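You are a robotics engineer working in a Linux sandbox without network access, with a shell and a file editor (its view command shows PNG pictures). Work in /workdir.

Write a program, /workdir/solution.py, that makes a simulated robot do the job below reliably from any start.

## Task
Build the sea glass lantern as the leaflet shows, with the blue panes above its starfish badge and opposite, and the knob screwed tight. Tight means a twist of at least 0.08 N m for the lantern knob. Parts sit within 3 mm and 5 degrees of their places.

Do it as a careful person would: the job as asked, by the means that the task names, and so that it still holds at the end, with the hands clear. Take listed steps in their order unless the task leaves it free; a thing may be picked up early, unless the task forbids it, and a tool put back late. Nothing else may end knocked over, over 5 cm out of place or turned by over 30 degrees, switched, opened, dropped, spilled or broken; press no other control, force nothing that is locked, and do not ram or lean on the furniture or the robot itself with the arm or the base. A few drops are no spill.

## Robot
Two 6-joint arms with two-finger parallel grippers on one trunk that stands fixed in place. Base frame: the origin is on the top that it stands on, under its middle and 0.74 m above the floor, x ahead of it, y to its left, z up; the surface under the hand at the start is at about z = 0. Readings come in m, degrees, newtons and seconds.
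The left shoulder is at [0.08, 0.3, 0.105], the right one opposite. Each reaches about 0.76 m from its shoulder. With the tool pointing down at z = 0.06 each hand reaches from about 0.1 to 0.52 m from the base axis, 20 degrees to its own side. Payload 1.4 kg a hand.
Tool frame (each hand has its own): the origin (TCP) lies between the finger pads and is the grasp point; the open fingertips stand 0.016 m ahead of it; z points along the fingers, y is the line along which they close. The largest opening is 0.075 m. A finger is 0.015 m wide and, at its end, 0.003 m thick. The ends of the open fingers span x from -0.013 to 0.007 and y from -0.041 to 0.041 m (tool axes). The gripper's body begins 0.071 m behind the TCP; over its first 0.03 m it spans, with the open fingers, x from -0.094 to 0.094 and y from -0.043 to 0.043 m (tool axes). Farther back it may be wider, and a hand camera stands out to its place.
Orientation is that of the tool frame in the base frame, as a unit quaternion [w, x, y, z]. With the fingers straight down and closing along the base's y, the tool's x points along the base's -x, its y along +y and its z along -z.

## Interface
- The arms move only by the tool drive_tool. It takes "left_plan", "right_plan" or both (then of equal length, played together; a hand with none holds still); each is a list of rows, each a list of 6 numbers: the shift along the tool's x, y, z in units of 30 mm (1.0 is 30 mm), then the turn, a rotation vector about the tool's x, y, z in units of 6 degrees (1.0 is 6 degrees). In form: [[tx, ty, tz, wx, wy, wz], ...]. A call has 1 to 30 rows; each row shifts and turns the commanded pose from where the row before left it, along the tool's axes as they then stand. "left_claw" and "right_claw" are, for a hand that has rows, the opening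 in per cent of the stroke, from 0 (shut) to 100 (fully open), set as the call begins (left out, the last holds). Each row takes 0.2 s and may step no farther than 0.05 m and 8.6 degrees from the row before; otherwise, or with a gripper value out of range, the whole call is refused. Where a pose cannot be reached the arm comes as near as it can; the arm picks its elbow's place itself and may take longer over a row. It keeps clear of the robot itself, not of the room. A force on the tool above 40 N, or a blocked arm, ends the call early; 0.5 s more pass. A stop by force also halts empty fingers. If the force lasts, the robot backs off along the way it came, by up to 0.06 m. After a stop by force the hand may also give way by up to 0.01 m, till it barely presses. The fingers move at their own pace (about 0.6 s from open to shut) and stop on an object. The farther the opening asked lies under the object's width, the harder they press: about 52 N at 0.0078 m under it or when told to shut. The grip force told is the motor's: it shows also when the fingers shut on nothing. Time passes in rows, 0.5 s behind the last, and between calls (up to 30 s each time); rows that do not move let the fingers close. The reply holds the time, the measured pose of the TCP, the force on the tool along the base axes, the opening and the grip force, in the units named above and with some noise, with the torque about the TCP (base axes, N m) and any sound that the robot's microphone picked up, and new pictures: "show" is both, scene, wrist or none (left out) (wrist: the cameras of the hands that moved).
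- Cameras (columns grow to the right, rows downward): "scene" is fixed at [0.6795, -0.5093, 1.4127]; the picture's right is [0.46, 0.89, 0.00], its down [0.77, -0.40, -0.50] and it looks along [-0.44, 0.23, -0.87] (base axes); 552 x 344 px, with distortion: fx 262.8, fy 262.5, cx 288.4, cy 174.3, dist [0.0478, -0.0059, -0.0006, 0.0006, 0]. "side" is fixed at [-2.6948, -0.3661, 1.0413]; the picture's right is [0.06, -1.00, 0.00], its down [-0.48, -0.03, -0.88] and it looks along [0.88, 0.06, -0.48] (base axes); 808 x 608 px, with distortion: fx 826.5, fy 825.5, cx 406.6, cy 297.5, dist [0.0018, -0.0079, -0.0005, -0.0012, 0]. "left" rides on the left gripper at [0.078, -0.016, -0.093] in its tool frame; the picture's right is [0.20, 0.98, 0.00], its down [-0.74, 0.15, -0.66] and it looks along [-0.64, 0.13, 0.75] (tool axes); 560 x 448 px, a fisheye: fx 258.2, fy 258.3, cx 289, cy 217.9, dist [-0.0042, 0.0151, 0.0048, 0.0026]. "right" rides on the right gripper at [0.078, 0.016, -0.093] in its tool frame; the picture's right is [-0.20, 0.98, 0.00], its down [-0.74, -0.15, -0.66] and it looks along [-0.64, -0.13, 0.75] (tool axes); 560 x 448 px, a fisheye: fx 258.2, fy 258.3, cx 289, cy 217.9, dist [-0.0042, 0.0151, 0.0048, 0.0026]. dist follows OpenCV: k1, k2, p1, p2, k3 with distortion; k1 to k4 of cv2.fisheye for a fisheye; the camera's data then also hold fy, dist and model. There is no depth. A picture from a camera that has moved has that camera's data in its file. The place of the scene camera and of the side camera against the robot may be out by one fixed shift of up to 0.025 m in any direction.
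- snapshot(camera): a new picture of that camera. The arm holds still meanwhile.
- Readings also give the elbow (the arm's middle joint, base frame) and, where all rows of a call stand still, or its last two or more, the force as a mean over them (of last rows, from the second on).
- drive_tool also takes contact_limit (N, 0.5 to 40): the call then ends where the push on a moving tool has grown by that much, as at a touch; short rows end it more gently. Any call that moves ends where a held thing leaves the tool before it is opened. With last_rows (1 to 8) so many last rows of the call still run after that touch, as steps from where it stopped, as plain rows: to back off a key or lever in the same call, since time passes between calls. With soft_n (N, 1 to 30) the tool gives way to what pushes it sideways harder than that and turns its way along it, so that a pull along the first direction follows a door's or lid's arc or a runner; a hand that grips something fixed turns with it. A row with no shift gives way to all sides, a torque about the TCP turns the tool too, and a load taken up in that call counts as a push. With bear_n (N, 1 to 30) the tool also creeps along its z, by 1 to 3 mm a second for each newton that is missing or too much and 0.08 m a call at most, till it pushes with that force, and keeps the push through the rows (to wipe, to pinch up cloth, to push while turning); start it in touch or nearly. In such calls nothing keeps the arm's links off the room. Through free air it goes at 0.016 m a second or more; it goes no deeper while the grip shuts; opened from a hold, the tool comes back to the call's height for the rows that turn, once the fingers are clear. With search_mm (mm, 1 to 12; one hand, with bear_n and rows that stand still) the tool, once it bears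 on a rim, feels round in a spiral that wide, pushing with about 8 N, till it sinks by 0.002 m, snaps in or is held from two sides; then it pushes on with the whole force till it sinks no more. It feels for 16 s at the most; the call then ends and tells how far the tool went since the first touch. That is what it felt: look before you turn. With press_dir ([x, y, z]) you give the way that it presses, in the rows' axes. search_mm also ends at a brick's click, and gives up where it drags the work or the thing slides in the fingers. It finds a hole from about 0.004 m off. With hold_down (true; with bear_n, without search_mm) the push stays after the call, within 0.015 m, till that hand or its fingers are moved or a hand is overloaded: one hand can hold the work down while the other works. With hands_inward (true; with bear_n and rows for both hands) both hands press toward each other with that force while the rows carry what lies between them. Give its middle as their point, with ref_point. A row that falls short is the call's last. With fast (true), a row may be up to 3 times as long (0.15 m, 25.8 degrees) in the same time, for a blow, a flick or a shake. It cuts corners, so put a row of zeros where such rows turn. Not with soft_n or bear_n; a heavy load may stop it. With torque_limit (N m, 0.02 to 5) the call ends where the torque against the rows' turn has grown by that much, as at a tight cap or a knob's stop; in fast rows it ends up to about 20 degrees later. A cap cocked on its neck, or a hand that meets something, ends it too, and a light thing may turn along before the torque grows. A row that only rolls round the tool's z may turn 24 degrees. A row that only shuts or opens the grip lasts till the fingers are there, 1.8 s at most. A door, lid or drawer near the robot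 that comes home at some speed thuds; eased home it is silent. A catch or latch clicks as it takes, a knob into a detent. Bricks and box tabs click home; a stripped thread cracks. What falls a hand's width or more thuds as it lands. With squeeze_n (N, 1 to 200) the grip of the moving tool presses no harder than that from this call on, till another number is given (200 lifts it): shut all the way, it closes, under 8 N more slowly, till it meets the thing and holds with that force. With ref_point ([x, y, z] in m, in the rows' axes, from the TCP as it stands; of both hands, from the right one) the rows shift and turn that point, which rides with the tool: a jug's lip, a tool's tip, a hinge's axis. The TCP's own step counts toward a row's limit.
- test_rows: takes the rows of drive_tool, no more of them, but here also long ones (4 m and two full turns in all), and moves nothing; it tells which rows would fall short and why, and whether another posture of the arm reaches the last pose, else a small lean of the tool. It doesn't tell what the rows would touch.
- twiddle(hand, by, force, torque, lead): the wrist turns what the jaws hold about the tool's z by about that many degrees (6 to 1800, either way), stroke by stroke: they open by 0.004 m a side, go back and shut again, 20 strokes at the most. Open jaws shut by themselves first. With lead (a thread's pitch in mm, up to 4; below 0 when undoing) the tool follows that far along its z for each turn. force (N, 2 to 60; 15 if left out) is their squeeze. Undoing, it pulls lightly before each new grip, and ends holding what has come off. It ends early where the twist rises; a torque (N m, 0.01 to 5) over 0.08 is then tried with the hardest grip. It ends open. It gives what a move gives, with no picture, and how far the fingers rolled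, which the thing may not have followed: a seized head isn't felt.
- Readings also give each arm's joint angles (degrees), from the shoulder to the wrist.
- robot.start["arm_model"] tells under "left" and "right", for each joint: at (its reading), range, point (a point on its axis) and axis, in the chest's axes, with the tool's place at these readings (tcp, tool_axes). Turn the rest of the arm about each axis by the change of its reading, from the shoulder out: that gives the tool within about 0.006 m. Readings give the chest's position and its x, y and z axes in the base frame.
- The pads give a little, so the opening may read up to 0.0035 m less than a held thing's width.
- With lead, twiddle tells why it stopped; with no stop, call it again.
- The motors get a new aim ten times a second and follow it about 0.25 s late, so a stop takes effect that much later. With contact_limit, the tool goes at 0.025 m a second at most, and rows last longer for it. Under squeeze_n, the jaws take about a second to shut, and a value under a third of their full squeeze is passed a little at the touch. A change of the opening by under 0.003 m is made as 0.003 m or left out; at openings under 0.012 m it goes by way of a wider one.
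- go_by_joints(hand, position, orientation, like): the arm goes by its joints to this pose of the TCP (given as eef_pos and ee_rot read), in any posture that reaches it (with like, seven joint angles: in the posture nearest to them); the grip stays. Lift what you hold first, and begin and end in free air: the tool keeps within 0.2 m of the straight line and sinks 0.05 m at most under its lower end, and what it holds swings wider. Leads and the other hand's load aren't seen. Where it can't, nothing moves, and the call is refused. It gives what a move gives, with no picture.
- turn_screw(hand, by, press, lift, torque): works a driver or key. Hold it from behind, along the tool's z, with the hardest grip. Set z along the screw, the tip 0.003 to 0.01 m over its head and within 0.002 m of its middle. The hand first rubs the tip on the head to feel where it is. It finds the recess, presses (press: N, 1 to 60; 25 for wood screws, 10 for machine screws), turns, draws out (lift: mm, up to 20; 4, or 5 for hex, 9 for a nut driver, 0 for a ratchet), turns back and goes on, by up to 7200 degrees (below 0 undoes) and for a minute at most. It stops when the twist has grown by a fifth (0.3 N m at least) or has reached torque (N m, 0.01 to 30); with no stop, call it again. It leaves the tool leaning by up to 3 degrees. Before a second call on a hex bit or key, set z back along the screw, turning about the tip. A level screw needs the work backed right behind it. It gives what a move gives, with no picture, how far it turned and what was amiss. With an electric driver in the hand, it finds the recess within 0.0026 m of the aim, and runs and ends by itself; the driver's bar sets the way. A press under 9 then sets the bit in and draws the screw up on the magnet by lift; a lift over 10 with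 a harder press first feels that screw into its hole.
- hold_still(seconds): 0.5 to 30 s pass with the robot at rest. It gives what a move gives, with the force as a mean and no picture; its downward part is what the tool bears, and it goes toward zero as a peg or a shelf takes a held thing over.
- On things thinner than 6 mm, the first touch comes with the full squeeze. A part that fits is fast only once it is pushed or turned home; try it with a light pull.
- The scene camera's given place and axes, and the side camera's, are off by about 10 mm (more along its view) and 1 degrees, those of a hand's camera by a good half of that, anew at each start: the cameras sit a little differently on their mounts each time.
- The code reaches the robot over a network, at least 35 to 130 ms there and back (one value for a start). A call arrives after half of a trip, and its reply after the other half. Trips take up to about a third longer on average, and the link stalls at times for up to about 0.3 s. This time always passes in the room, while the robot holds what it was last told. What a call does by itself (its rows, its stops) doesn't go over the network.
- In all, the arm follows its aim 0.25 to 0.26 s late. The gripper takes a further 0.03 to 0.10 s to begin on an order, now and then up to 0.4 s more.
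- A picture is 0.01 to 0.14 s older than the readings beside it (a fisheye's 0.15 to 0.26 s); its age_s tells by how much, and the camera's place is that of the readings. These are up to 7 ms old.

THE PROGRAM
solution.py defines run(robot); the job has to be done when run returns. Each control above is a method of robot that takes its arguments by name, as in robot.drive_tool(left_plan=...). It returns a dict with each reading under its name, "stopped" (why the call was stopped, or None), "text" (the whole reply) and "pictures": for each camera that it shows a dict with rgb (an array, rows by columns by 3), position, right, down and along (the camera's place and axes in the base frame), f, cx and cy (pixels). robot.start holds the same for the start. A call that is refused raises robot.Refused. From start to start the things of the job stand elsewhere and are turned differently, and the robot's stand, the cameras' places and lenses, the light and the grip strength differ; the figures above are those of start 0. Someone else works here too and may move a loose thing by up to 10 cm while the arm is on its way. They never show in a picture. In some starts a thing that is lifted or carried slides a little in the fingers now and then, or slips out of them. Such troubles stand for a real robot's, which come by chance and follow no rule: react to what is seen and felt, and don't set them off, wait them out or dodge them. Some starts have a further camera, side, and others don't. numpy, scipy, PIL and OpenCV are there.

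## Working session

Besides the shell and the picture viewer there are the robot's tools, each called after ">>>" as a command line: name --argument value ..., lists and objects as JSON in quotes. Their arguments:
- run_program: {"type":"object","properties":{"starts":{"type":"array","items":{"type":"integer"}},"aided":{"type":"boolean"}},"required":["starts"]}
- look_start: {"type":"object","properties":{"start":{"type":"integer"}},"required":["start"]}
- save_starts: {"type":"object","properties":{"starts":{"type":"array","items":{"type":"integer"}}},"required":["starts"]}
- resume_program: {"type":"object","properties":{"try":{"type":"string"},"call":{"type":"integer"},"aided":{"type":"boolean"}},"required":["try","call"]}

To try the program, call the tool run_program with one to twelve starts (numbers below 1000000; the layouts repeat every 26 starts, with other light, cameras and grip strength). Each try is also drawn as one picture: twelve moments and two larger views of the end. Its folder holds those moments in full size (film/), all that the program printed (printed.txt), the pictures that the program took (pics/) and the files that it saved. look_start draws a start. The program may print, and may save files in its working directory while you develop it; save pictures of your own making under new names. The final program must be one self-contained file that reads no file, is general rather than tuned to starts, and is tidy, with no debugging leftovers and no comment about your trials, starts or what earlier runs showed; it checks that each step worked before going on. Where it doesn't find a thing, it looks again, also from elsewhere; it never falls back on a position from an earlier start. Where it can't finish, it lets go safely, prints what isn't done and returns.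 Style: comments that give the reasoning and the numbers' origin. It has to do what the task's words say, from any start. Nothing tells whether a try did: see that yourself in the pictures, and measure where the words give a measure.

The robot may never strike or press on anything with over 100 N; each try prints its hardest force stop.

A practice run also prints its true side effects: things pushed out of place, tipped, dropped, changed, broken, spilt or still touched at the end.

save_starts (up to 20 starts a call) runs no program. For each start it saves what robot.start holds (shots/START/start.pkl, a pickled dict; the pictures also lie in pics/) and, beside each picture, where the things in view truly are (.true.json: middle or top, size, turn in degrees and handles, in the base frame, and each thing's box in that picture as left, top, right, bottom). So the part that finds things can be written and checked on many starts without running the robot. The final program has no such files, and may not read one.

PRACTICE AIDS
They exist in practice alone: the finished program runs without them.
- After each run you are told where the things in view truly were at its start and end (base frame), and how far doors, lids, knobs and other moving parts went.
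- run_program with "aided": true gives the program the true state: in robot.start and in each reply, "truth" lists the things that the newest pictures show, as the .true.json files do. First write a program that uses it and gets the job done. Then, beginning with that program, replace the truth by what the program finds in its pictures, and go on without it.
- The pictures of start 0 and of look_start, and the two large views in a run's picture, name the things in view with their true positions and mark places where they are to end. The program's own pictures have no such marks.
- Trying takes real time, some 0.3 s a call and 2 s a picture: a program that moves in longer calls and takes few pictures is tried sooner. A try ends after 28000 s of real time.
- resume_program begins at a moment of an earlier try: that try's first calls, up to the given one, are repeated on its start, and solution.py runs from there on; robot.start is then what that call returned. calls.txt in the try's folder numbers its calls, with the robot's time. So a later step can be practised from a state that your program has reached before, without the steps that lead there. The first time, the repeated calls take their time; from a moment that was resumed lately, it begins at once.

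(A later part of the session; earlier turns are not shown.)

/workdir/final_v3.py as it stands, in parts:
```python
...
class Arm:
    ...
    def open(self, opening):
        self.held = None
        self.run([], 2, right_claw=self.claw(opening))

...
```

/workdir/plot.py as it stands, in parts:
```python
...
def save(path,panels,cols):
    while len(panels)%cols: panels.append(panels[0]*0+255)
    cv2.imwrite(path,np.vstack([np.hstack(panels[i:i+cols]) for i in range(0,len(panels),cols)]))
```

>>> run_program --starts '[1170,1172,1174,1176,1178,1180,1182,1184,1186,1188,1190,1192]'

```text
start 1170: the program ran to its end; ended at 1167 s after 509 calls; force stops 0; side effects: none; picture: runs/064_start1170/film.png
truly, at the start (base frame, m): lantern post middle [0.587, -0.454, 0.069], turned -45.0 degrees; lantern post middle [0.626, -0.414, 0.069], turned -45.0 degrees; lantern post middle [0.666, -0.375, 0.069], turned -45.0 degrees; lantern post middle [0.706, -0.335, 0.069], turned -45.0 degrees; blue mosaic pane middle [0.253, 0.117, 0.055], turned -45.0 degrees; green mosaic pane middle [0.134, -0.001, 0.055], turned -45.0 degrees; green mosaic pane middle [0.214, 0.078, 0.055], turned -45.0 degrees; blue mosaic pane middle [0.174, 0.038, 0.055], turned -45.0 degrees; brass candle holder middle [0.209, -0.063, 0.019], turned -45.0 degrees; battery candle middle [0.26, -0.115, 0.037], turned -45.0 degrees; lantern top frame middle [0.319, -0.004, 0.013], turned -45.0 degrees; lantern roof middle [0.576, -0.265, 0.039], turned -45.0 degrees; lantern knob middle [0.415, -0.378, 0.014], turned -37.0 degrees; lantern base middle [0.398, -0.175, 0.019], turned -45.0 degrees; lantern post board middle [0.578, -0.327, 0.012], turned -45.0 degrees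; lantern pane board middle [0.246, 0.006, 0.011], turned -45.0 degrees
truly, at the end (base frame, m): lantern post middle [0.33, -0.175, 0.075], turned 45.0 degrees; lantern post middle [0.398, -0.243, 0.075], turned 45.0 degrees; lantern post middle [0.398, -0.107, 0.075], turned 45.0 degrees; lantern post middle [0.466, -0.175, 0.075], turned 45.0 degrees; blue mosaic pane middle [0.364, -0.208, 0.079], turned 134.0 degrees; green mosaic pane middle [0.432, -0.209, 0.079], turned -136.0 degrees; green mosaic pane middle [0.365, -0.14, 0.079], turned -136.0 degrees; blue mosaic pane middle [0.432, -0.141, 0.079], turned 134.0 degrees; brass candle holder middle [0.398, -0.175, 0.043], turned 56.0 degrees; battery candle middle [0.397, -0.175, 0.065], turned -138.0 degrees; lantern top frame middle [0.398, -0.175, 0.132], turned -46.0 degrees; lantern roof middle [0.398, -0.175, 0.159], turned -47.0 degrees; lantern knob middle [0.398, -0.175, 0.197], turned 23.0 degrees; lantern base middle [0.398, -0.175, 0.019], turned -45.0 degrees; lantern pane board middle [0.246, 0.006, 0.011], turned -45.0 degrees; lantern post board middle [0.579, -0.327, 0.012], turned -45.0 degrees

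start 1172: the program ran to its end; ended at 1411 s after 655 calls; force stops 0; side effects: none; picture: runs/064_start1172/film.png
truly, at the start (base frame, m): lantern post middle [0.587, -0.454, 0.069], turned -45.0 degrees; lantern post middle [0.626, -0.414, 0.069], turned -45.0 degrees; lantern post middle [0.666, -0.375, 0.069], turned -45.0 degrees; lantern post middle [0.706, -0.335, 0.069], turned -45.0 degrees; blue mosaic pane middle [0.253, 0.117, 0.055], turned -45.0 degrees; green mosaic pane middle [0.134, -0.001, 0.055], turned -45.0 degrees; green mosaic pane middle [0.214, 0.078, 0.055], turned -45.0 degrees; blue mosaic pane middle [0.174, 0.038, 0.055], turned -45.0 degrees; brass candle holder middle [0.209, -0.063, 0.019], turned -45.0 degrees; battery candle middle [0.229, -0.136, 0.037], turned 149.0 degrees; lantern top frame middle [0.319, -0.004, 0.013], turned -45.0 degrees; lantern roof middle [0.576, -0.265, 0.039], turned -45.0 degrees; lantern knob middle [0.449, -0.337, 0.024], turned -103.0 degrees; lantern base middle [0.398, -0.175, 0.019], turned -45.0 degrees; lantern post board middle [0.578, -0.327, 0.012], turned -45.0 degrees; lantern pane board middle [0.246, 0.006, 0.011], turned -45.0 degrees
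truly, at the end (base frame, m): lantern post middle [0.33, -0.174, 0.075], turned 45.0 degrees; lantern post middle [0.398, -0.243, 0.075], turned 45.0 degrees; lantern post middle [0.398, -0.107, 0.075], turned 45.0 degrees; lantern post middle [0.466, -0.175, 0.075], turned 45.0 degrees; blue mosaic pane middle [0.364, -0.208, 0.079], turned 134.0 degrees; green mosaic pane middle [0.432, -0.209, 0.079], turned -136.0 degrees; green mosaic pane middle [0.365, -0.14, 0.079], turned -136.0 degrees; blue mosaic pane middle [0.433, -0.141, 0.079], turned 134.0 degrees; brass candle holder middle [0.397, -0.175, 0.043], turned -34.0 degrees; battery candle middle [0.397, -0.175, 0.065], turned 38.0 degrees; lantern top frame middle [0.398, -0.175, 0.132], turned -46.0 degrees; lantern roof middle [0.398, -0.175, 0.159], turned -47.0 degrees; lantern knob middle [0.398, -0.175, 0.197], turned -80.0 degrees; lantern base middle [0.398, -0.175, 0.019], turned -45.0 degrees; lantern pane board middle [0.246, 0.006, 0.011], turned -45.0 degrees; lantern leaflet middle [0.636, -0.037, 0.133], turned -48.0 degrees

start 1174: the program ran to its end; ended at 1120 s after 469 calls; force stops 0; side effects: none; picture: runs/064_start1174/film.png
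truly, at the start (base frame, m): lantern post middle [0.587, -0.525, 0.069], turned -45.0 degrees; lantern post middle [0.626, -0.485, 0.069], turned -45.0 degrees; lantern post middle [0.666, -0.445, 0.069], turned -45.0 degrees; lantern post middle [0.706, -0.406, 0.069], turned -45.0 degrees; blue mosaic pane middle [0.253, 0.047, 0.055], turned -45.0 degrees; green mosaic pane middle [0.134, -0.072, 0.055], turned -45.0 degrees; green mosaic pane middle [0.214, 0.007, 0.055], turned -45.0 degrees; blue mosaic pane middle [0.174, -0.033, 0.055], turned -45.0 degrees; brass candle holder middle [0.082, -0.084, 0.017], turned -134.0 degrees; battery candle middle [0.247, -0.208, 0.037], turned 53.0 degrees; lantern top frame middle [0.319, -0.074, 0.013], turned -45.0 degrees; lantern roof middle [0.576, -0.336, 0.039], turned -45.0 degrees; lantern knob middle [0.455, -0.383, 0.024], turned -170.0 degrees; lantern pane board middle [0.246, -0.065, 0.011], turned -45.0 degrees; lantern leaflet middle [0.567, -0.03, 0.133], turned -46.0 degrees; lantern base middle [0.398, -0.245, 0.019], turned -45.0 degrees
truly, at the end (base frame, m): lantern post middle [0.33, -0.245, 0.075], turned 45.0 degrees; lantern post middle [0.398, -0.313, 0.075], turned -45.0 degrees; lantern post middle [0.398, -0.178, 0.075], turned 45.0 degrees; lantern post middle [0.466, -0.246, 0.075], turned 45.0 degrees; blue mosaic pane middle [0.364, -0.279, 0.079], turned 134.0 degrees; green mosaic pane middle [0.432, -0.28, 0.079], turned -136.0 degrees; green mosaic pane middle [0.365, -0.211, 0.079], turned -136.0 degrees; blue mosaic pane middle [0.432, -0.212, 0.079], turned 134.0 degrees; brass candle holder middle [0.398, -0.245, 0.043], turned 44.0 degrees; battery candle middle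 [0.398, -0.245, 0.065], turned -97.0 degrees; lantern top frame middle [0.398, -0.245, 0.132], turned -46.0 degrees; lantern roof middle [0.398, -0.245, 0.159], turned -47.0 degrees; lantern knob middle [0.398, -0.245, 0.197], turned 164.0 degrees; lantern base middle [0.398, -0.245, 0.019], turned -45.0 degrees; lantern pane board middle [0.246, -0.065, 0.011], turned -45.0 degrees; nautilus plaque middle [0.37, -0.274, -0.147], turned -45.0 degrees

start 1176: the program ran to its end; ended at 1102 s after 479 calls; force stops 0; side effects: none; picture: runs/064_start1176/film.png
truly, at the start (base frame, m): lantern post middle [0.587, -0.454, 0.069], turned -45.0 degrees; lantern post middle [0.626, -0.414, 0.069], turned -45.0 degrees; lantern post middle [0.666, -0.375, 0.069], turned -45.0 degrees; lantern post middle [0.706, -0.335, 0.069], turned -45.0 degrees; blue mosaic pane middle [0.253, 0.117, 0.055], turned -45.0 degrees; green mosaic pane middle [0.134, -0.001, 0.055], turned -45.0 degrees; green mosaic pane middle [0.214, 0.078, 0.055], turned -45.0 degrees; blue mosaic pane middle [0.174, 0.038, 0.055], turned -45.0 degrees; brass candle holder middle [0.209, -0.063, 0.019], turned -45.0 degrees; battery candle middle [0.26, -0.115, 0.037], turned -45.0 degrees; lantern top frame middle [0.319, -0.004, 0.013], turned -45.0 degrees; lantern roof middle [0.613, -0.291, 0.039], turned 35.0 degrees; lantern knob middle [0.43, -0.337, 0.024], turned -19.0 degrees; lantern base middle [0.398, -0.175, 0.019], turned -45.0 degrees; lantern post board middle [0.578, -0.327, 0.012], turned -45.0 degrees; nautilus plaque middle [0.37, -0.203, -0.147], turned -45.0 degrees
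truly, at the end (base frame, m): lantern post middle [0.33, -0.174, 0.075], turned 46.0 degrees; lantern post middle [0.398, -0.242, 0.075], turned 45.0 degrees; lantern post middle [0.398, -0.107, 0.075], turned 45.0 degrees; lantern post middle [0.466, -0.175, 0.075], turned 45.0 degrees; blue mosaic pane middle [0.364, -0.208, 0.079], turned 134.0 degrees; green mosaic pane middle [0.432, -0.209, 0.079], turned -136.0 degrees; green mosaic pane middle [0.365, -0.14, 0.079], turned -136.0 degrees; blue mosaic pane middle [0.432, -0.141, 0.079], turned 134.0 degrees; brass candle holder middle [0.398, -0.174, 0.043], turned 79.0 degrees; battery candle middle [0.397, -0.174, 0.065], turned -153.0 degrees; lantern top frame middle [0.398, -0.175, 0.132], turned -46.0 degrees; lantern roof middle [0.398, -0.175, 0.159], turned 43.0 degrees; lantern knob middle [0.398, -0.175, 0.197], turned -31.0 degrees; lantern base middle [0.398, -0.175, 0.019], turned -45.0 degrees; lantern pane board middle [0.246, 0.006, 0.011], turned -45.0 degrees; lantern post board middle [0.579, -0.327, 0.012], turned -45.0 degrees

start 1178: the program ran to its end; ended at 1187 s after 529 calls; force stops 0; side effects: none; picture: runs/064_start1178/film.png
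truly, at the start (base frame, m): lantern post middle [0.603, -0.468, 0.069], turned -43.0 degrees; lantern post middle [0.641, -0.427, 0.069], turned -43.0 degrees; lantern post middle [0.679, -0.386, 0.069], turned -43.0 degrees; lantern post middle [0.717, -0.345, 0.069], turned -43.0 degrees; blue mosaic pane middle [0.253, 0.117, 0.055], turned -45.0 degrees; green mosaic pane middle [0.134, -0.001, 0.055], turned -45.0 degrees; green mosaic pane middle [0.214, 0.078, 0.055], turned -45.0 degrees; blue mosaic pane middle [0.174, 0.038, 0.055], turned -45.0 degrees; brass candle holder middle [0.189, -0.084, 0.019], turned 118.0 degrees; battery candle middle [0.291, -0.105, 0.037], turned 138.0 degrees; lantern top frame middle [0.319, -0.004, 0.013], turned -45.0 degrees; lantern roof middle [0.585, -0.28, 0.039], turned -43.0 degrees; lantern knob middle [0.506, -0.386, 0.024], turned 124.0 degrees; lantern base middle [0.398, -0.175, 0.019], turned -45.0 degrees; lantern post board middle [0.59, -0.342, 0.012], turned -43.0 degrees; lantern pane board middle [0.246, 0.006, 0.011], turned -45.0 degrees
truly, at the end (base frame, m): lantern post middle [0.33, -0.174, 0.075], turned 45.0 degrees; lantern post middle [0.398, -0.242, 0.075], turned 45.0 degrees; lantern post middle [0.398, -0.107, 0.075], turned 45.0 degrees; lantern post middle [0.466, -0.175, 0.075], turned 45.0 degrees; blue mosaic pane middle [0.364, -0.208, 0.079], turned 134.0 degrees; green mosaic pane middle [0.432, -0.209, 0.079], turned -136.0 degrees; green mosaic pane middle [0.365, -0.14, 0.079], turned -136.0 degrees; blue mosaic pane middle [0.433, -0.141, 0.079], turned 134.0 degrees; lantern top frame middle [0.398, -0.175, 0.132], turned -46.0 degrees; lantern roof middle [0.398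, -0.175, 0.159], turned -47.0 degrees; lantern knob middle [0.398, -0.175, 0.197], turned 162.0 degrees; lantern base middle [0.398, -0.175, 0.019], turned -45.0 degrees; lantern pane board middle [0.246, 0.006, 0.011], turned -45.0 degrees; lantern post board middle [0.59, -0.342, 0.012], turned -43.0 degrees; lantern leaflet middle [0.594, -0.003, 0.133], turned -44.0 degrees

start 1180: the program ran to its end; ended at 1153 s after 481 calls; force stops 0; side effects: none; picture: runs/064_start1180/film.png
truly, at the start (base frame, m): lantern post middle [0.587, -0.454, 0.069], turned -45.0 degrees; lantern post middle [0.626, -0.414, 0.069], turned -45.0 degrees; lantern post middle [0.666, -0.375, 0.069], turned -45.0 degrees; lantern post middle [0.706, -0.335, 0.069], turned -45.0 degrees; blue mosaic pane middle [0.253, 0.117, 0.055], turned -45.0 degrees; green mosaic pane middle [0.134, -0.001, 0.055], turned -45.0 degrees; green mosaic pane middle [0.214, 0.078, 0.055], turned -45.0 degrees; blue mosaic pane middle [0.174, 0.038, 0.055], turned -45.0 degrees; brass candle holder middle [0.209, -0.063, 0.019], turned -45.0 degrees; battery candle middle [0.26, -0.115, 0.037], turned -45.0 degrees; lantern top frame middle [0.303, -0.006, 0.013], turned 132.0 degrees; lantern roof middle [0.576, -0.265, 0.039], turned -45.0 degrees; lantern knob middle [0.407, -0.398, 0.016], turned -76.0 degrees; lantern base middle [0.398, -0.175, 0.019], turned -45.0 degrees; lantern post board middle [0.578, -0.327, 0.012], turned -45.0 degrees; blue glass chamber middle [0.462, -0.359, -0.144], turned -20.0 degrees
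truly, at the end (base frame, m): lantern post middle [0.33, -0.174, 0.075], turned 45.0 degrees; lantern post middle [0.398, -0.242, 0.075], turned 45.0 degrees; lantern post middle [0.398, -0.107, 0.075], turned 45.0 degrees; lantern post middle [0.466, -0.175, 0.075], turned 45.0 degrees; blue mosaic pane middle [0.364, -0.208, 0.079], turned 134.0 degrees; green mosaic pane middle [0.432, -0.209, 0.079], turned -136.0 degrees; green mosaic pane middle [0.365, -0.14, 0.079], turned -136.0 degrees; blue mosaic pane middle [0.433, -0.141, 0.079], turned 134.0 degrees; brass candle holder middle [0.398, -0.175, 0.043], turned 83.0 degrees; battery candle middle [0.399, -0.175, 0.065], turned -95.0 degrees; lantern top frame middle [0.398, -0.175, 0.132], turned 134.0 degrees; lantern roof middle [0.398, -0.175, 0.159], turned -47.0 degrees; lantern knob middle [0.398, -0.175, 0.197], turned 170.0 degrees; lantern base middle [0.398, -0.175, 0.019], turned -45.0 degrees; lantern pane board middle [0.246, 0.005, 0.011], turned -45.0 degrees; lantern post board middle [0.579, -0.327, 0.012], turned -45.0 degrees

start 1182: the program ran to its end; ended at 1373 s after 605 calls; force stops 0; side effects: none; picture: runs/064_start1182/film.png
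truly, at the start (base frame, m): lantern post middle [0.587, -0.454, 0.069], turned -45.0 degrees; lantern post middle [0.626, -0.414, 0.069], turned -45.0 degrees; lantern post middle [0.666, -0.375, 0.069], turned -45.0 degrees; lantern post middle [0.706, -0.335, 0.069], turned -45.0 degrees; blue mosaic pane middle [0.253, 0.117, 0.055], turned -45.0 degrees; green mosaic pane middle [0.134, -0.001, 0.055], turned -45.0 degrees; green mosaic pane middle [0.214, 0.078, 0.055], turned -45.0 degrees; blue mosaic pane middle [0.174, 0.038, 0.055], turned -45.0 degrees; brass candle holder middle [0.209, -0.063, 0.019], turned -45.0 degrees; battery candle middle [0.254, -0.135, 0.037], turned 96.0 degrees; lantern top frame middle [0.319, -0.004, 0.013], turned -45.0 degrees; lantern roof middle [0.554, -0.261, 0.039], turned 59.0 degrees; lantern knob middle [0.488, -0.4, 0.024], turned -131.0 degrees; lantern base middle [0.398, -0.175, 0.019], turned -45.0 degrees; lantern post board middle [0.578, -0.327, 0.012], turned -45.0 degrees; lantern pane board middle [0.246, 0.006, 0.011], turned -45.0 degrees
truly, at the end (base frame, m): lantern post middle [0.33, -0.174, 0.075], turned 46.0 degrees; lantern post middle [0.398, -0.242, 0.075], turned 45.0 degrees; lantern post middle [0.398, -0.107, 0.075], turned 45.0 degrees; lantern post middle [0.466, -0.175, 0.075], turned 45.0 degrees; blue mosaic pane middle [0.364, -0.208, 0.079], turned 134.0 degrees; green mosaic pane middle [0.432, -0.209, 0.079], turned -136.0 degrees; green mosaic pane middle [0.365, -0.14, 0.079], turned -136.0 degrees; blue mosaic pane middle [0.432, -0.141, 0.079], turned 134.0 degrees; brass candle holder middle [0.397, -0.174, 0.043], turned 17.0 degrees; battery candle middle [0.397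, -0.174, 0.065], turned 71.0 degrees; lantern top frame middle [0.398, -0.175, 0.132], turned -46.0 degrees; lantern roof middle [0.398, -0.175, 0.159], turned 43.0 degrees; lantern knob middle [0.398, -0.175, 0.197], turned -29.0 degrees; lantern base middle [0.398, -0.175, 0.019], turned -45.0 degrees; lantern pane board middle [0.246, 0.006, 0.011], turned -45.0 degrees; lantern post board middle [0.579, -0.327, 0.012], turned -45.0 degrees

start 1184: the program ran to its end; ended at 1053 s after 464 calls; force stops 0; side effects: none; picture: runs/064_start1184/film.png
truly, at the start (base frame, m): lantern post middle [0.587, -0.454, 0.069], turned -45.0 degrees; lantern post middle [0.626, -0.414, 0.069], turned -45.0 degrees; lantern post middle [0.666, -0.375, 0.069], turned -45.0 degrees; lantern post middle [0.706, -0.335, 0.069], turned -45.0 degrees; blue mosaic pane middle [0.253, 0.117, 0.055], turned -45.0 degrees; green mosaic pane middle [0.134, -0.001, 0.055], turned -45.0 degrees; green mosaic pane middle [0.214, 0.078, 0.055], turned -45.0 degrees; blue mosaic pane middle [0.174, 0.038, 0.055], turned -45.0 degrees; brass candle holder middle [0.209, -0.063, 0.019], turned -45.0 degrees; battery candle middle [0.269, -0.102, 0.037], turned 126.0 degrees; lantern top frame middle [0.319, -0.004, 0.013], turned -45.0 degrees; lantern roof middle [0.602, -0.264, 0.039], turned -134.0 degrees; lantern knob middle [0.46, -0.366, 0.024], turned 141.0 degrees; lantern base middle [0.398, -0.175, 0.019], turned -45.0 degrees; lantern post board middle [0.578, -0.327, 0.012], turned -45.0 degrees; lantern pane board middle [0.246, 0.006, 0.011], turned -45.0 degrees
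truly, at the end (base frame, m): lantern post middle [0.33, -0.175, 0.075], turned 45.0 degrees; lantern post middle [0.398, -0.243, 0.075], turned 45.0 degrees; lantern post middle [0.398, -0.107, 0.075], turned 45.0 degrees; lantern post middle [0.466, -0.175, 0.075], turned 45.0 degrees; blue mosaic pane middle [0.364, -0.208, 0.079], turned 134.0 degrees; green mosaic pane middle [0.432, -0.209, 0.079], turned -136.0 degrees; green mosaic pane middle [0.365, -0.14, 0.079], turned -136.0 degrees; blue mosaic pane middle [0.432, -0.141, 0.079], turned 134.0 degrees; battery candle middle [0.397, -0.174, 0.065], turned 72.0 degrees; lantern top frame middle [0.398, -0.175, 0.132], turned -46.0 degrees; lantern roof middle [0.398, -0.175, 0.159], turned -137.0 degrees; lantern knob middle [0.398, -0.175, 0.197], turned 132.0 degrees; lantern base middle [0.398, -0.175, 0.019], turned -45.0 degrees; lantern pane board middle [0.246, 0.006, 0.011], turned -45.0 degrees; lantern post board middle [0.579, -0.327, 0.012], turned -45.0 degrees; lantern leaflet middle [0.578, 0.046, 0.133], turned -45.0 degrees

start 1186: the program ran to its end; ended at 1132 s after 501 calls; force stops 0; side effects: none; picture: runs/064_start1186/film.png
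truly, at the start (base frame, m): lantern post middle [0.587, -0.454, 0.069], turned -45.0 degrees; lantern post middle [0.626, -0.414, 0.069], turned -45.0 degrees; lantern post middle [0.666, -0.375, 0.069], turned -45.0 degrees; lantern post middle [0.706, -0.335, 0.069], turned -45.0 degrees; blue mosaic pane middle [0.253, 0.117, 0.055], turned -45.0 degrees; green mosaic pane middle [0.134, -0.001, 0.055], turned -45.0 degrees; green mosaic pane middle [0.214, 0.078, 0.055], turned -45.0 degrees; blue mosaic pane middle [0.174, 0.038, 0.055], turned -45.0 degrees; battery candle middle [0.237, -0.211, 0.019], turned -39.0 degrees; lantern top frame middle [0.319, -0.004, 0.013], turned -45.0 degrees; lantern roof middle [0.576, -0.265, 0.039], turned -45.0 degrees; lantern knob middle [0.496, -0.381, 0.024], turned -83.0 degrees; lantern base middle [0.398, -0.175, 0.019], turned -45.0 degrees; lantern post board middle [0.578, -0.327, 0.012], turned -45.0 degrees; lantern pane board middle [0.246, 0.006, 0.011], turned -45.0 degrees; lantern leaflet middle [0.554, 0.042, 0.133], turned -44.0 degrees
truly, at the end (base frame, m): lantern post middle [0.33, -0.174, 0.075], turned 45.0 degrees; lantern post middle [0.398, -0.242, 0.075], turned 45.0 degrees; lantern post middle [0.398, -0.107, 0.075], turned 45.0 degrees; lantern post middle [0.466, -0.175, 0.075], turned 45.0 degrees; blue mosaic pane middle [0.364, -0.208, 0.079], turned 134.0 degrees; green mosaic pane middle [0.432, -0.209, 0.079], turned -136.0 degrees; green mosaic pane middle [0.365, -0.14, 0.079], turned -136.0 degrees; blue mosaic pane middle [0.433, -0.141, 0.079], turned 134.0 degrees; battery candle middle [0.398, -0.174, 0.065], turned 0.0 degrees; lantern top frame middle [0.398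, -0.175, 0.132], turned -46.0 degrees; lantern roof middle [0.398, -0.175, 0.159], turned -47.0 degrees; lantern knob middle [0.398, -0.175, 0.197], turned -67.0 degrees; lantern base middle [0.398, -0.175, 0.019], turned -45.0 degrees; lantern pane board middle [0.246, 0.006, 0.011], turned -45.0 degrees; lantern leaflet middle [0.554, 0.042, 0.133], turned -44.0 degrees; lantern post board middle [0.579, -0.327, 0.012], turned -45.0 degrees

start 1188: the program ran to its end; ended at 1109 s after 480 calls; force stops 0; side effects: none; picture: runs/064_start1188/film.png
truly, at the start (base frame, m): lantern post middle [0.587, -0.454, 0.069], turned -45.0 degrees; lantern post middle [0.626, -0.414, 0.069], turned -45.0 degrees; lantern post middle [0.666, -0.375, 0.069], turned -45.0 degrees; lantern post middle [0.706, -0.335, 0.069], turned -45.0 degrees; blue mosaic pane middle [0.253, 0.117, 0.055], turned -45.0 degrees; green mosaic pane middle [0.134, -0.001, 0.055], turned -45.0 degrees; green mosaic pane middle [0.214, 0.078, 0.055], turned -45.0 degrees; blue mosaic pane middle [0.174, 0.038, 0.055], turned -45.0 degrees; brass candle holder middle [0.175, -0.097, 0.019], turned 68.0 degrees; battery candle middle [0.26, -0.115, 0.037], turned -45.0 degrees; lantern top frame middle [0.319, -0.004, 0.013], turned -45.0 degrees; lantern roof middle [0.576, -0.265, 0.039], turned -45.0 degrees; lantern knob middle [0.431, -0.334, 0.024], turned -22.0 degrees; lantern base middle [0.398, -0.175, 0.019], turned -45.0 degrees; lantern post board middle [0.578, -0.327, 0.012], turned -45.0 degrees; lantern pane board middle [0.246, 0.006, 0.011], turned -45.0 degrees
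truly, at the end (base frame, m): lantern post middle [0.33, -0.174, 0.075], turned 45.0 degrees; lantern post middle [0.398, -0.242, 0.075], turned 45.0 degrees; lantern post middle [0.398, -0.107, 0.075], turned 45.0 degrees; lantern post middle [0.466, -0.175, 0.075], turned 46.0 degrees; blue mosaic pane middle [0.364, -0.208, 0.079], turned 134.0 degrees; green mosaic pane middle [0.432, -0.209, 0.079], turned -136.0 degrees; green mosaic pane middle [0.365, -0.14, 0.079], turned -136.0 degrees; blue mosaic pane middle [0.432, -0.141, 0.079], turned 134.0 degrees; brass candle holder middle [0.397, -0.174, 0.043], turned -9.0 degrees; battery candle middle [0.397, -0.174, 0.065], turned -169.0 degrees; lantern top frame middle [0.398, -0.175, 0.132], turned -46.0 degrees; lantern roof middle [0.398, -0.175, 0.159], turned -47.0 degrees; lantern knob middle [0.398, -0.175, 0.197], turned -9.0 degrees; lantern base middle [0.398, -0.175, 0.019], turned -45.0 degrees; lantern pane board middle [0.246, 0.006, 0.011], turned -45.0 degrees; lantern post board middle [0.579, -0.327, 0.012], turned -45.0 degrees

start 1190: the program ran to its end; ended at 1210 s after 522 calls; force stops 0; side effects: none; picture: runs/064_start1190/film.png
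truly, at the start (base frame, m): lantern post middle [0.604, -0.468, 0.069], turned -44.0 degrees; lantern post middle [0.642, -0.427, 0.069], turned -44.0 degrees; lantern post middle [0.681, -0.387, 0.069], turned -44.0 degrees; lantern post middle [0.72, -0.346, 0.069], turned -44.0 degrees; blue mosaic pane middle [0.253, 0.117, 0.055], turned -45.0 degrees; green mosaic pane middle [0.134, -0.001, 0.055], turned -45.0 degrees; green mosaic pane middle [0.214, 0.078, 0.055], turned -45.0 degrees; blue mosaic pane middle [0.174, 0.038, 0.055], turned -45.0 degrees; brass candle holder middle [0.209, -0.063, 0.019], turned -45.0 degrees; battery candle middle [0.272, -0.108, 0.037], turned 58.0 degrees; lantern top frame middle [0.319, -0.004, 0.013], turned -45.0 degrees; lantern roof middle [0.583, -0.268, 0.039], turned 71.0 degrees; lantern knob middle [0.494, -0.406, 0.024], turned -14.0 degrees; lantern pane board middle [0.246, 0.006, 0.011], turned -45.0 degrees; lantern leaflet middle [0.605, 0.002, 0.133], turned -46.0 degrees
truly, at the end (base frame, m): lantern post middle [0.33, -0.175, 0.075], turned 46.0 degrees; lantern post middle [0.398, -0.242, 0.075], turned 45.0 degrees; lantern post middle [0.398, -0.107, 0.075], turned 45.0 degrees; lantern post middle [0.466, -0.175, 0.075], turned 45.0 degrees; blue mosaic pane middle [0.364, -0.208, 0.079], turned 135.0 degrees; green mosaic pane middle [0.432, -0.209, 0.079], turned -136.0 degrees; green mosaic pane middle [0.365, -0.14, 0.079], turned -136.0 degrees; blue mosaic pane middle [0.433, -0.141, 0.079], turned 135.0 degrees; battery candle middle [0.397, -0.175, 0.065], turned -58.0 degrees; lantern top frame middle [0.398, -0.174, 0.132], turned -46.0 degrees; lantern roof middle [0.398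, -0.174, 0.159], turned 43.0 degrees; lantern knob middle [0.398, -0.174, 0.197], turned -14.0 degrees; lantern base middle [0.398, -0.175, 0.019], turned -45.0 degrees; lantern pane board middle [0.246, 0.006, 0.011], turned -45.0 degrees; lantern post board middle [0.593, -0.341, 0.012], turned -44.0 degrees; lantern leaflet middle [0.605, 0.002, 0.133], turned -46.0 degrees

start 1192: the program ran to its end; ended at 1103 s after 471 calls; force stops 0; side effects: none; picture: runs/064_start1192/film.png
truly, at the start (base frame, m): lantern post middle [0.588, -0.528, 0.069], turned -43.0 degrees; lantern post middle [0.626, -0.487, 0.069], turned -43.0 degrees; lantern post middle [0.665, -0.447, 0.069], turned -43.0 degrees; lantern post middle [0.703, -0.406, 0.069], turned -43.0 degrees; blue mosaic pane middle [0.253, 0.047, 0.055], turned -45.0 degrees; green mosaic pane middle [0.134, -0.072, 0.055], turned -45.0 degrees; green mosaic pane middle [0.214, 0.007, 0.055], turned -45.0 degrees; blue mosaic pane middle [0.174, -0.033, 0.055], turned -45.0 degrees; brass candle holder middle [0.209, -0.134, 0.019], turned -45.0 degrees; battery candle middle [0.095, -0.108, 0.033], turned -92.0 degrees; lantern top frame middle [0.319, -0.074, 0.013], turned -45.0 degrees; lantern roof middle [0.572, -0.34, 0.039], turned -43.0 degrees; lantern knob middle [0.466, -0.416, 0.024], turned 66.0 degrees; lantern pane board middle [0.246, -0.065, 0.011], turned -45.0 degrees; lantern base middle [0.398, -0.245, 0.019], turned -45.0 degrees
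truly, at the end (base frame, m): lantern post middle [0.33, -0.245, 0.075], turned 45.0 degrees; lantern post middle [0.398, -0.313, 0.075], turned -45.0 degrees; lantern post middle [0.398, -0.178, 0.075], turned 45.0 degrees; lantern post middle [0.466, -0.245, 0.075], turned 45.0 degrees; blue mosaic pane middle [0.364, -0.279, 0.079], turned 134.0 degrees; green mosaic pane middle [0.432, -0.28, 0.079], turned -136.0 degrees; green mosaic pane middle [0.365, -0.211, 0.079], turned -136.0 degrees; blue mosaic pane middle [0.433, -0.212, 0.079], turned 134.0 degrees; brass candle holder middle [0.397, -0.245, 0.043], turned -51.0 degrees; battery candle middle [0.396, -0.245, 0.065], turned -125.0 degrees; lantern top frame middle [0.398, -0.245, 0.132], turned -46.0 degrees; lantern roof middle [0.398, -0.245, 0.159], turned -47.0 degrees; lantern knob middle [0.398, -0.245, 0.197], turned 81.0 degrees; lantern base middle [0.398, -0.245, 0.019], turned -45.0 degrees; lantern pane board middle [0.246, -0.065, 0.011], turned -45.0 degrees; lantern post board middle [0.576, -0.401, 0.012], turned -43.0 degrees
```

```bash
cd /workdir; for d in runs/064_*; do echo "== $d: $(cat $d/printed.txt | tr '\n' ' ' | cut -c1-300)"; grep -n hold_still $d/calls.txt | cut -c1-100; done; python - <<'E'
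import glob
from PIL import Image
import numpy as np
ims=[]
for f in sorted(glob.glob('runs/064_*/film.png')):
    im=np.array(Image.open(f).convert('RGB'));h,w=im.shape[:2]
    ims.append(im[600:, w//2+70:w-60])
print(ims[0].shape)
rows=[np.hstack(ims[i:i+4]) for i in range(0,12,4)]
Image.fromarray(np.vstack(rows)).save('m064.png')
E
```

```text
== runs/064_start1170: 
== runs/064_start1172: 
== runs/064_start1174: 
== runs/064_start1176: 
== runs/064_start1178: 
== runs/064_start1180: 
== runs/064_start1182: 
== runs/064_start1184: 
== runs/064_start1186: 
== runs/064_start1188: 
== runs/064_start1190: 
== runs/064_start1192: 
(400, 510, 3)
```

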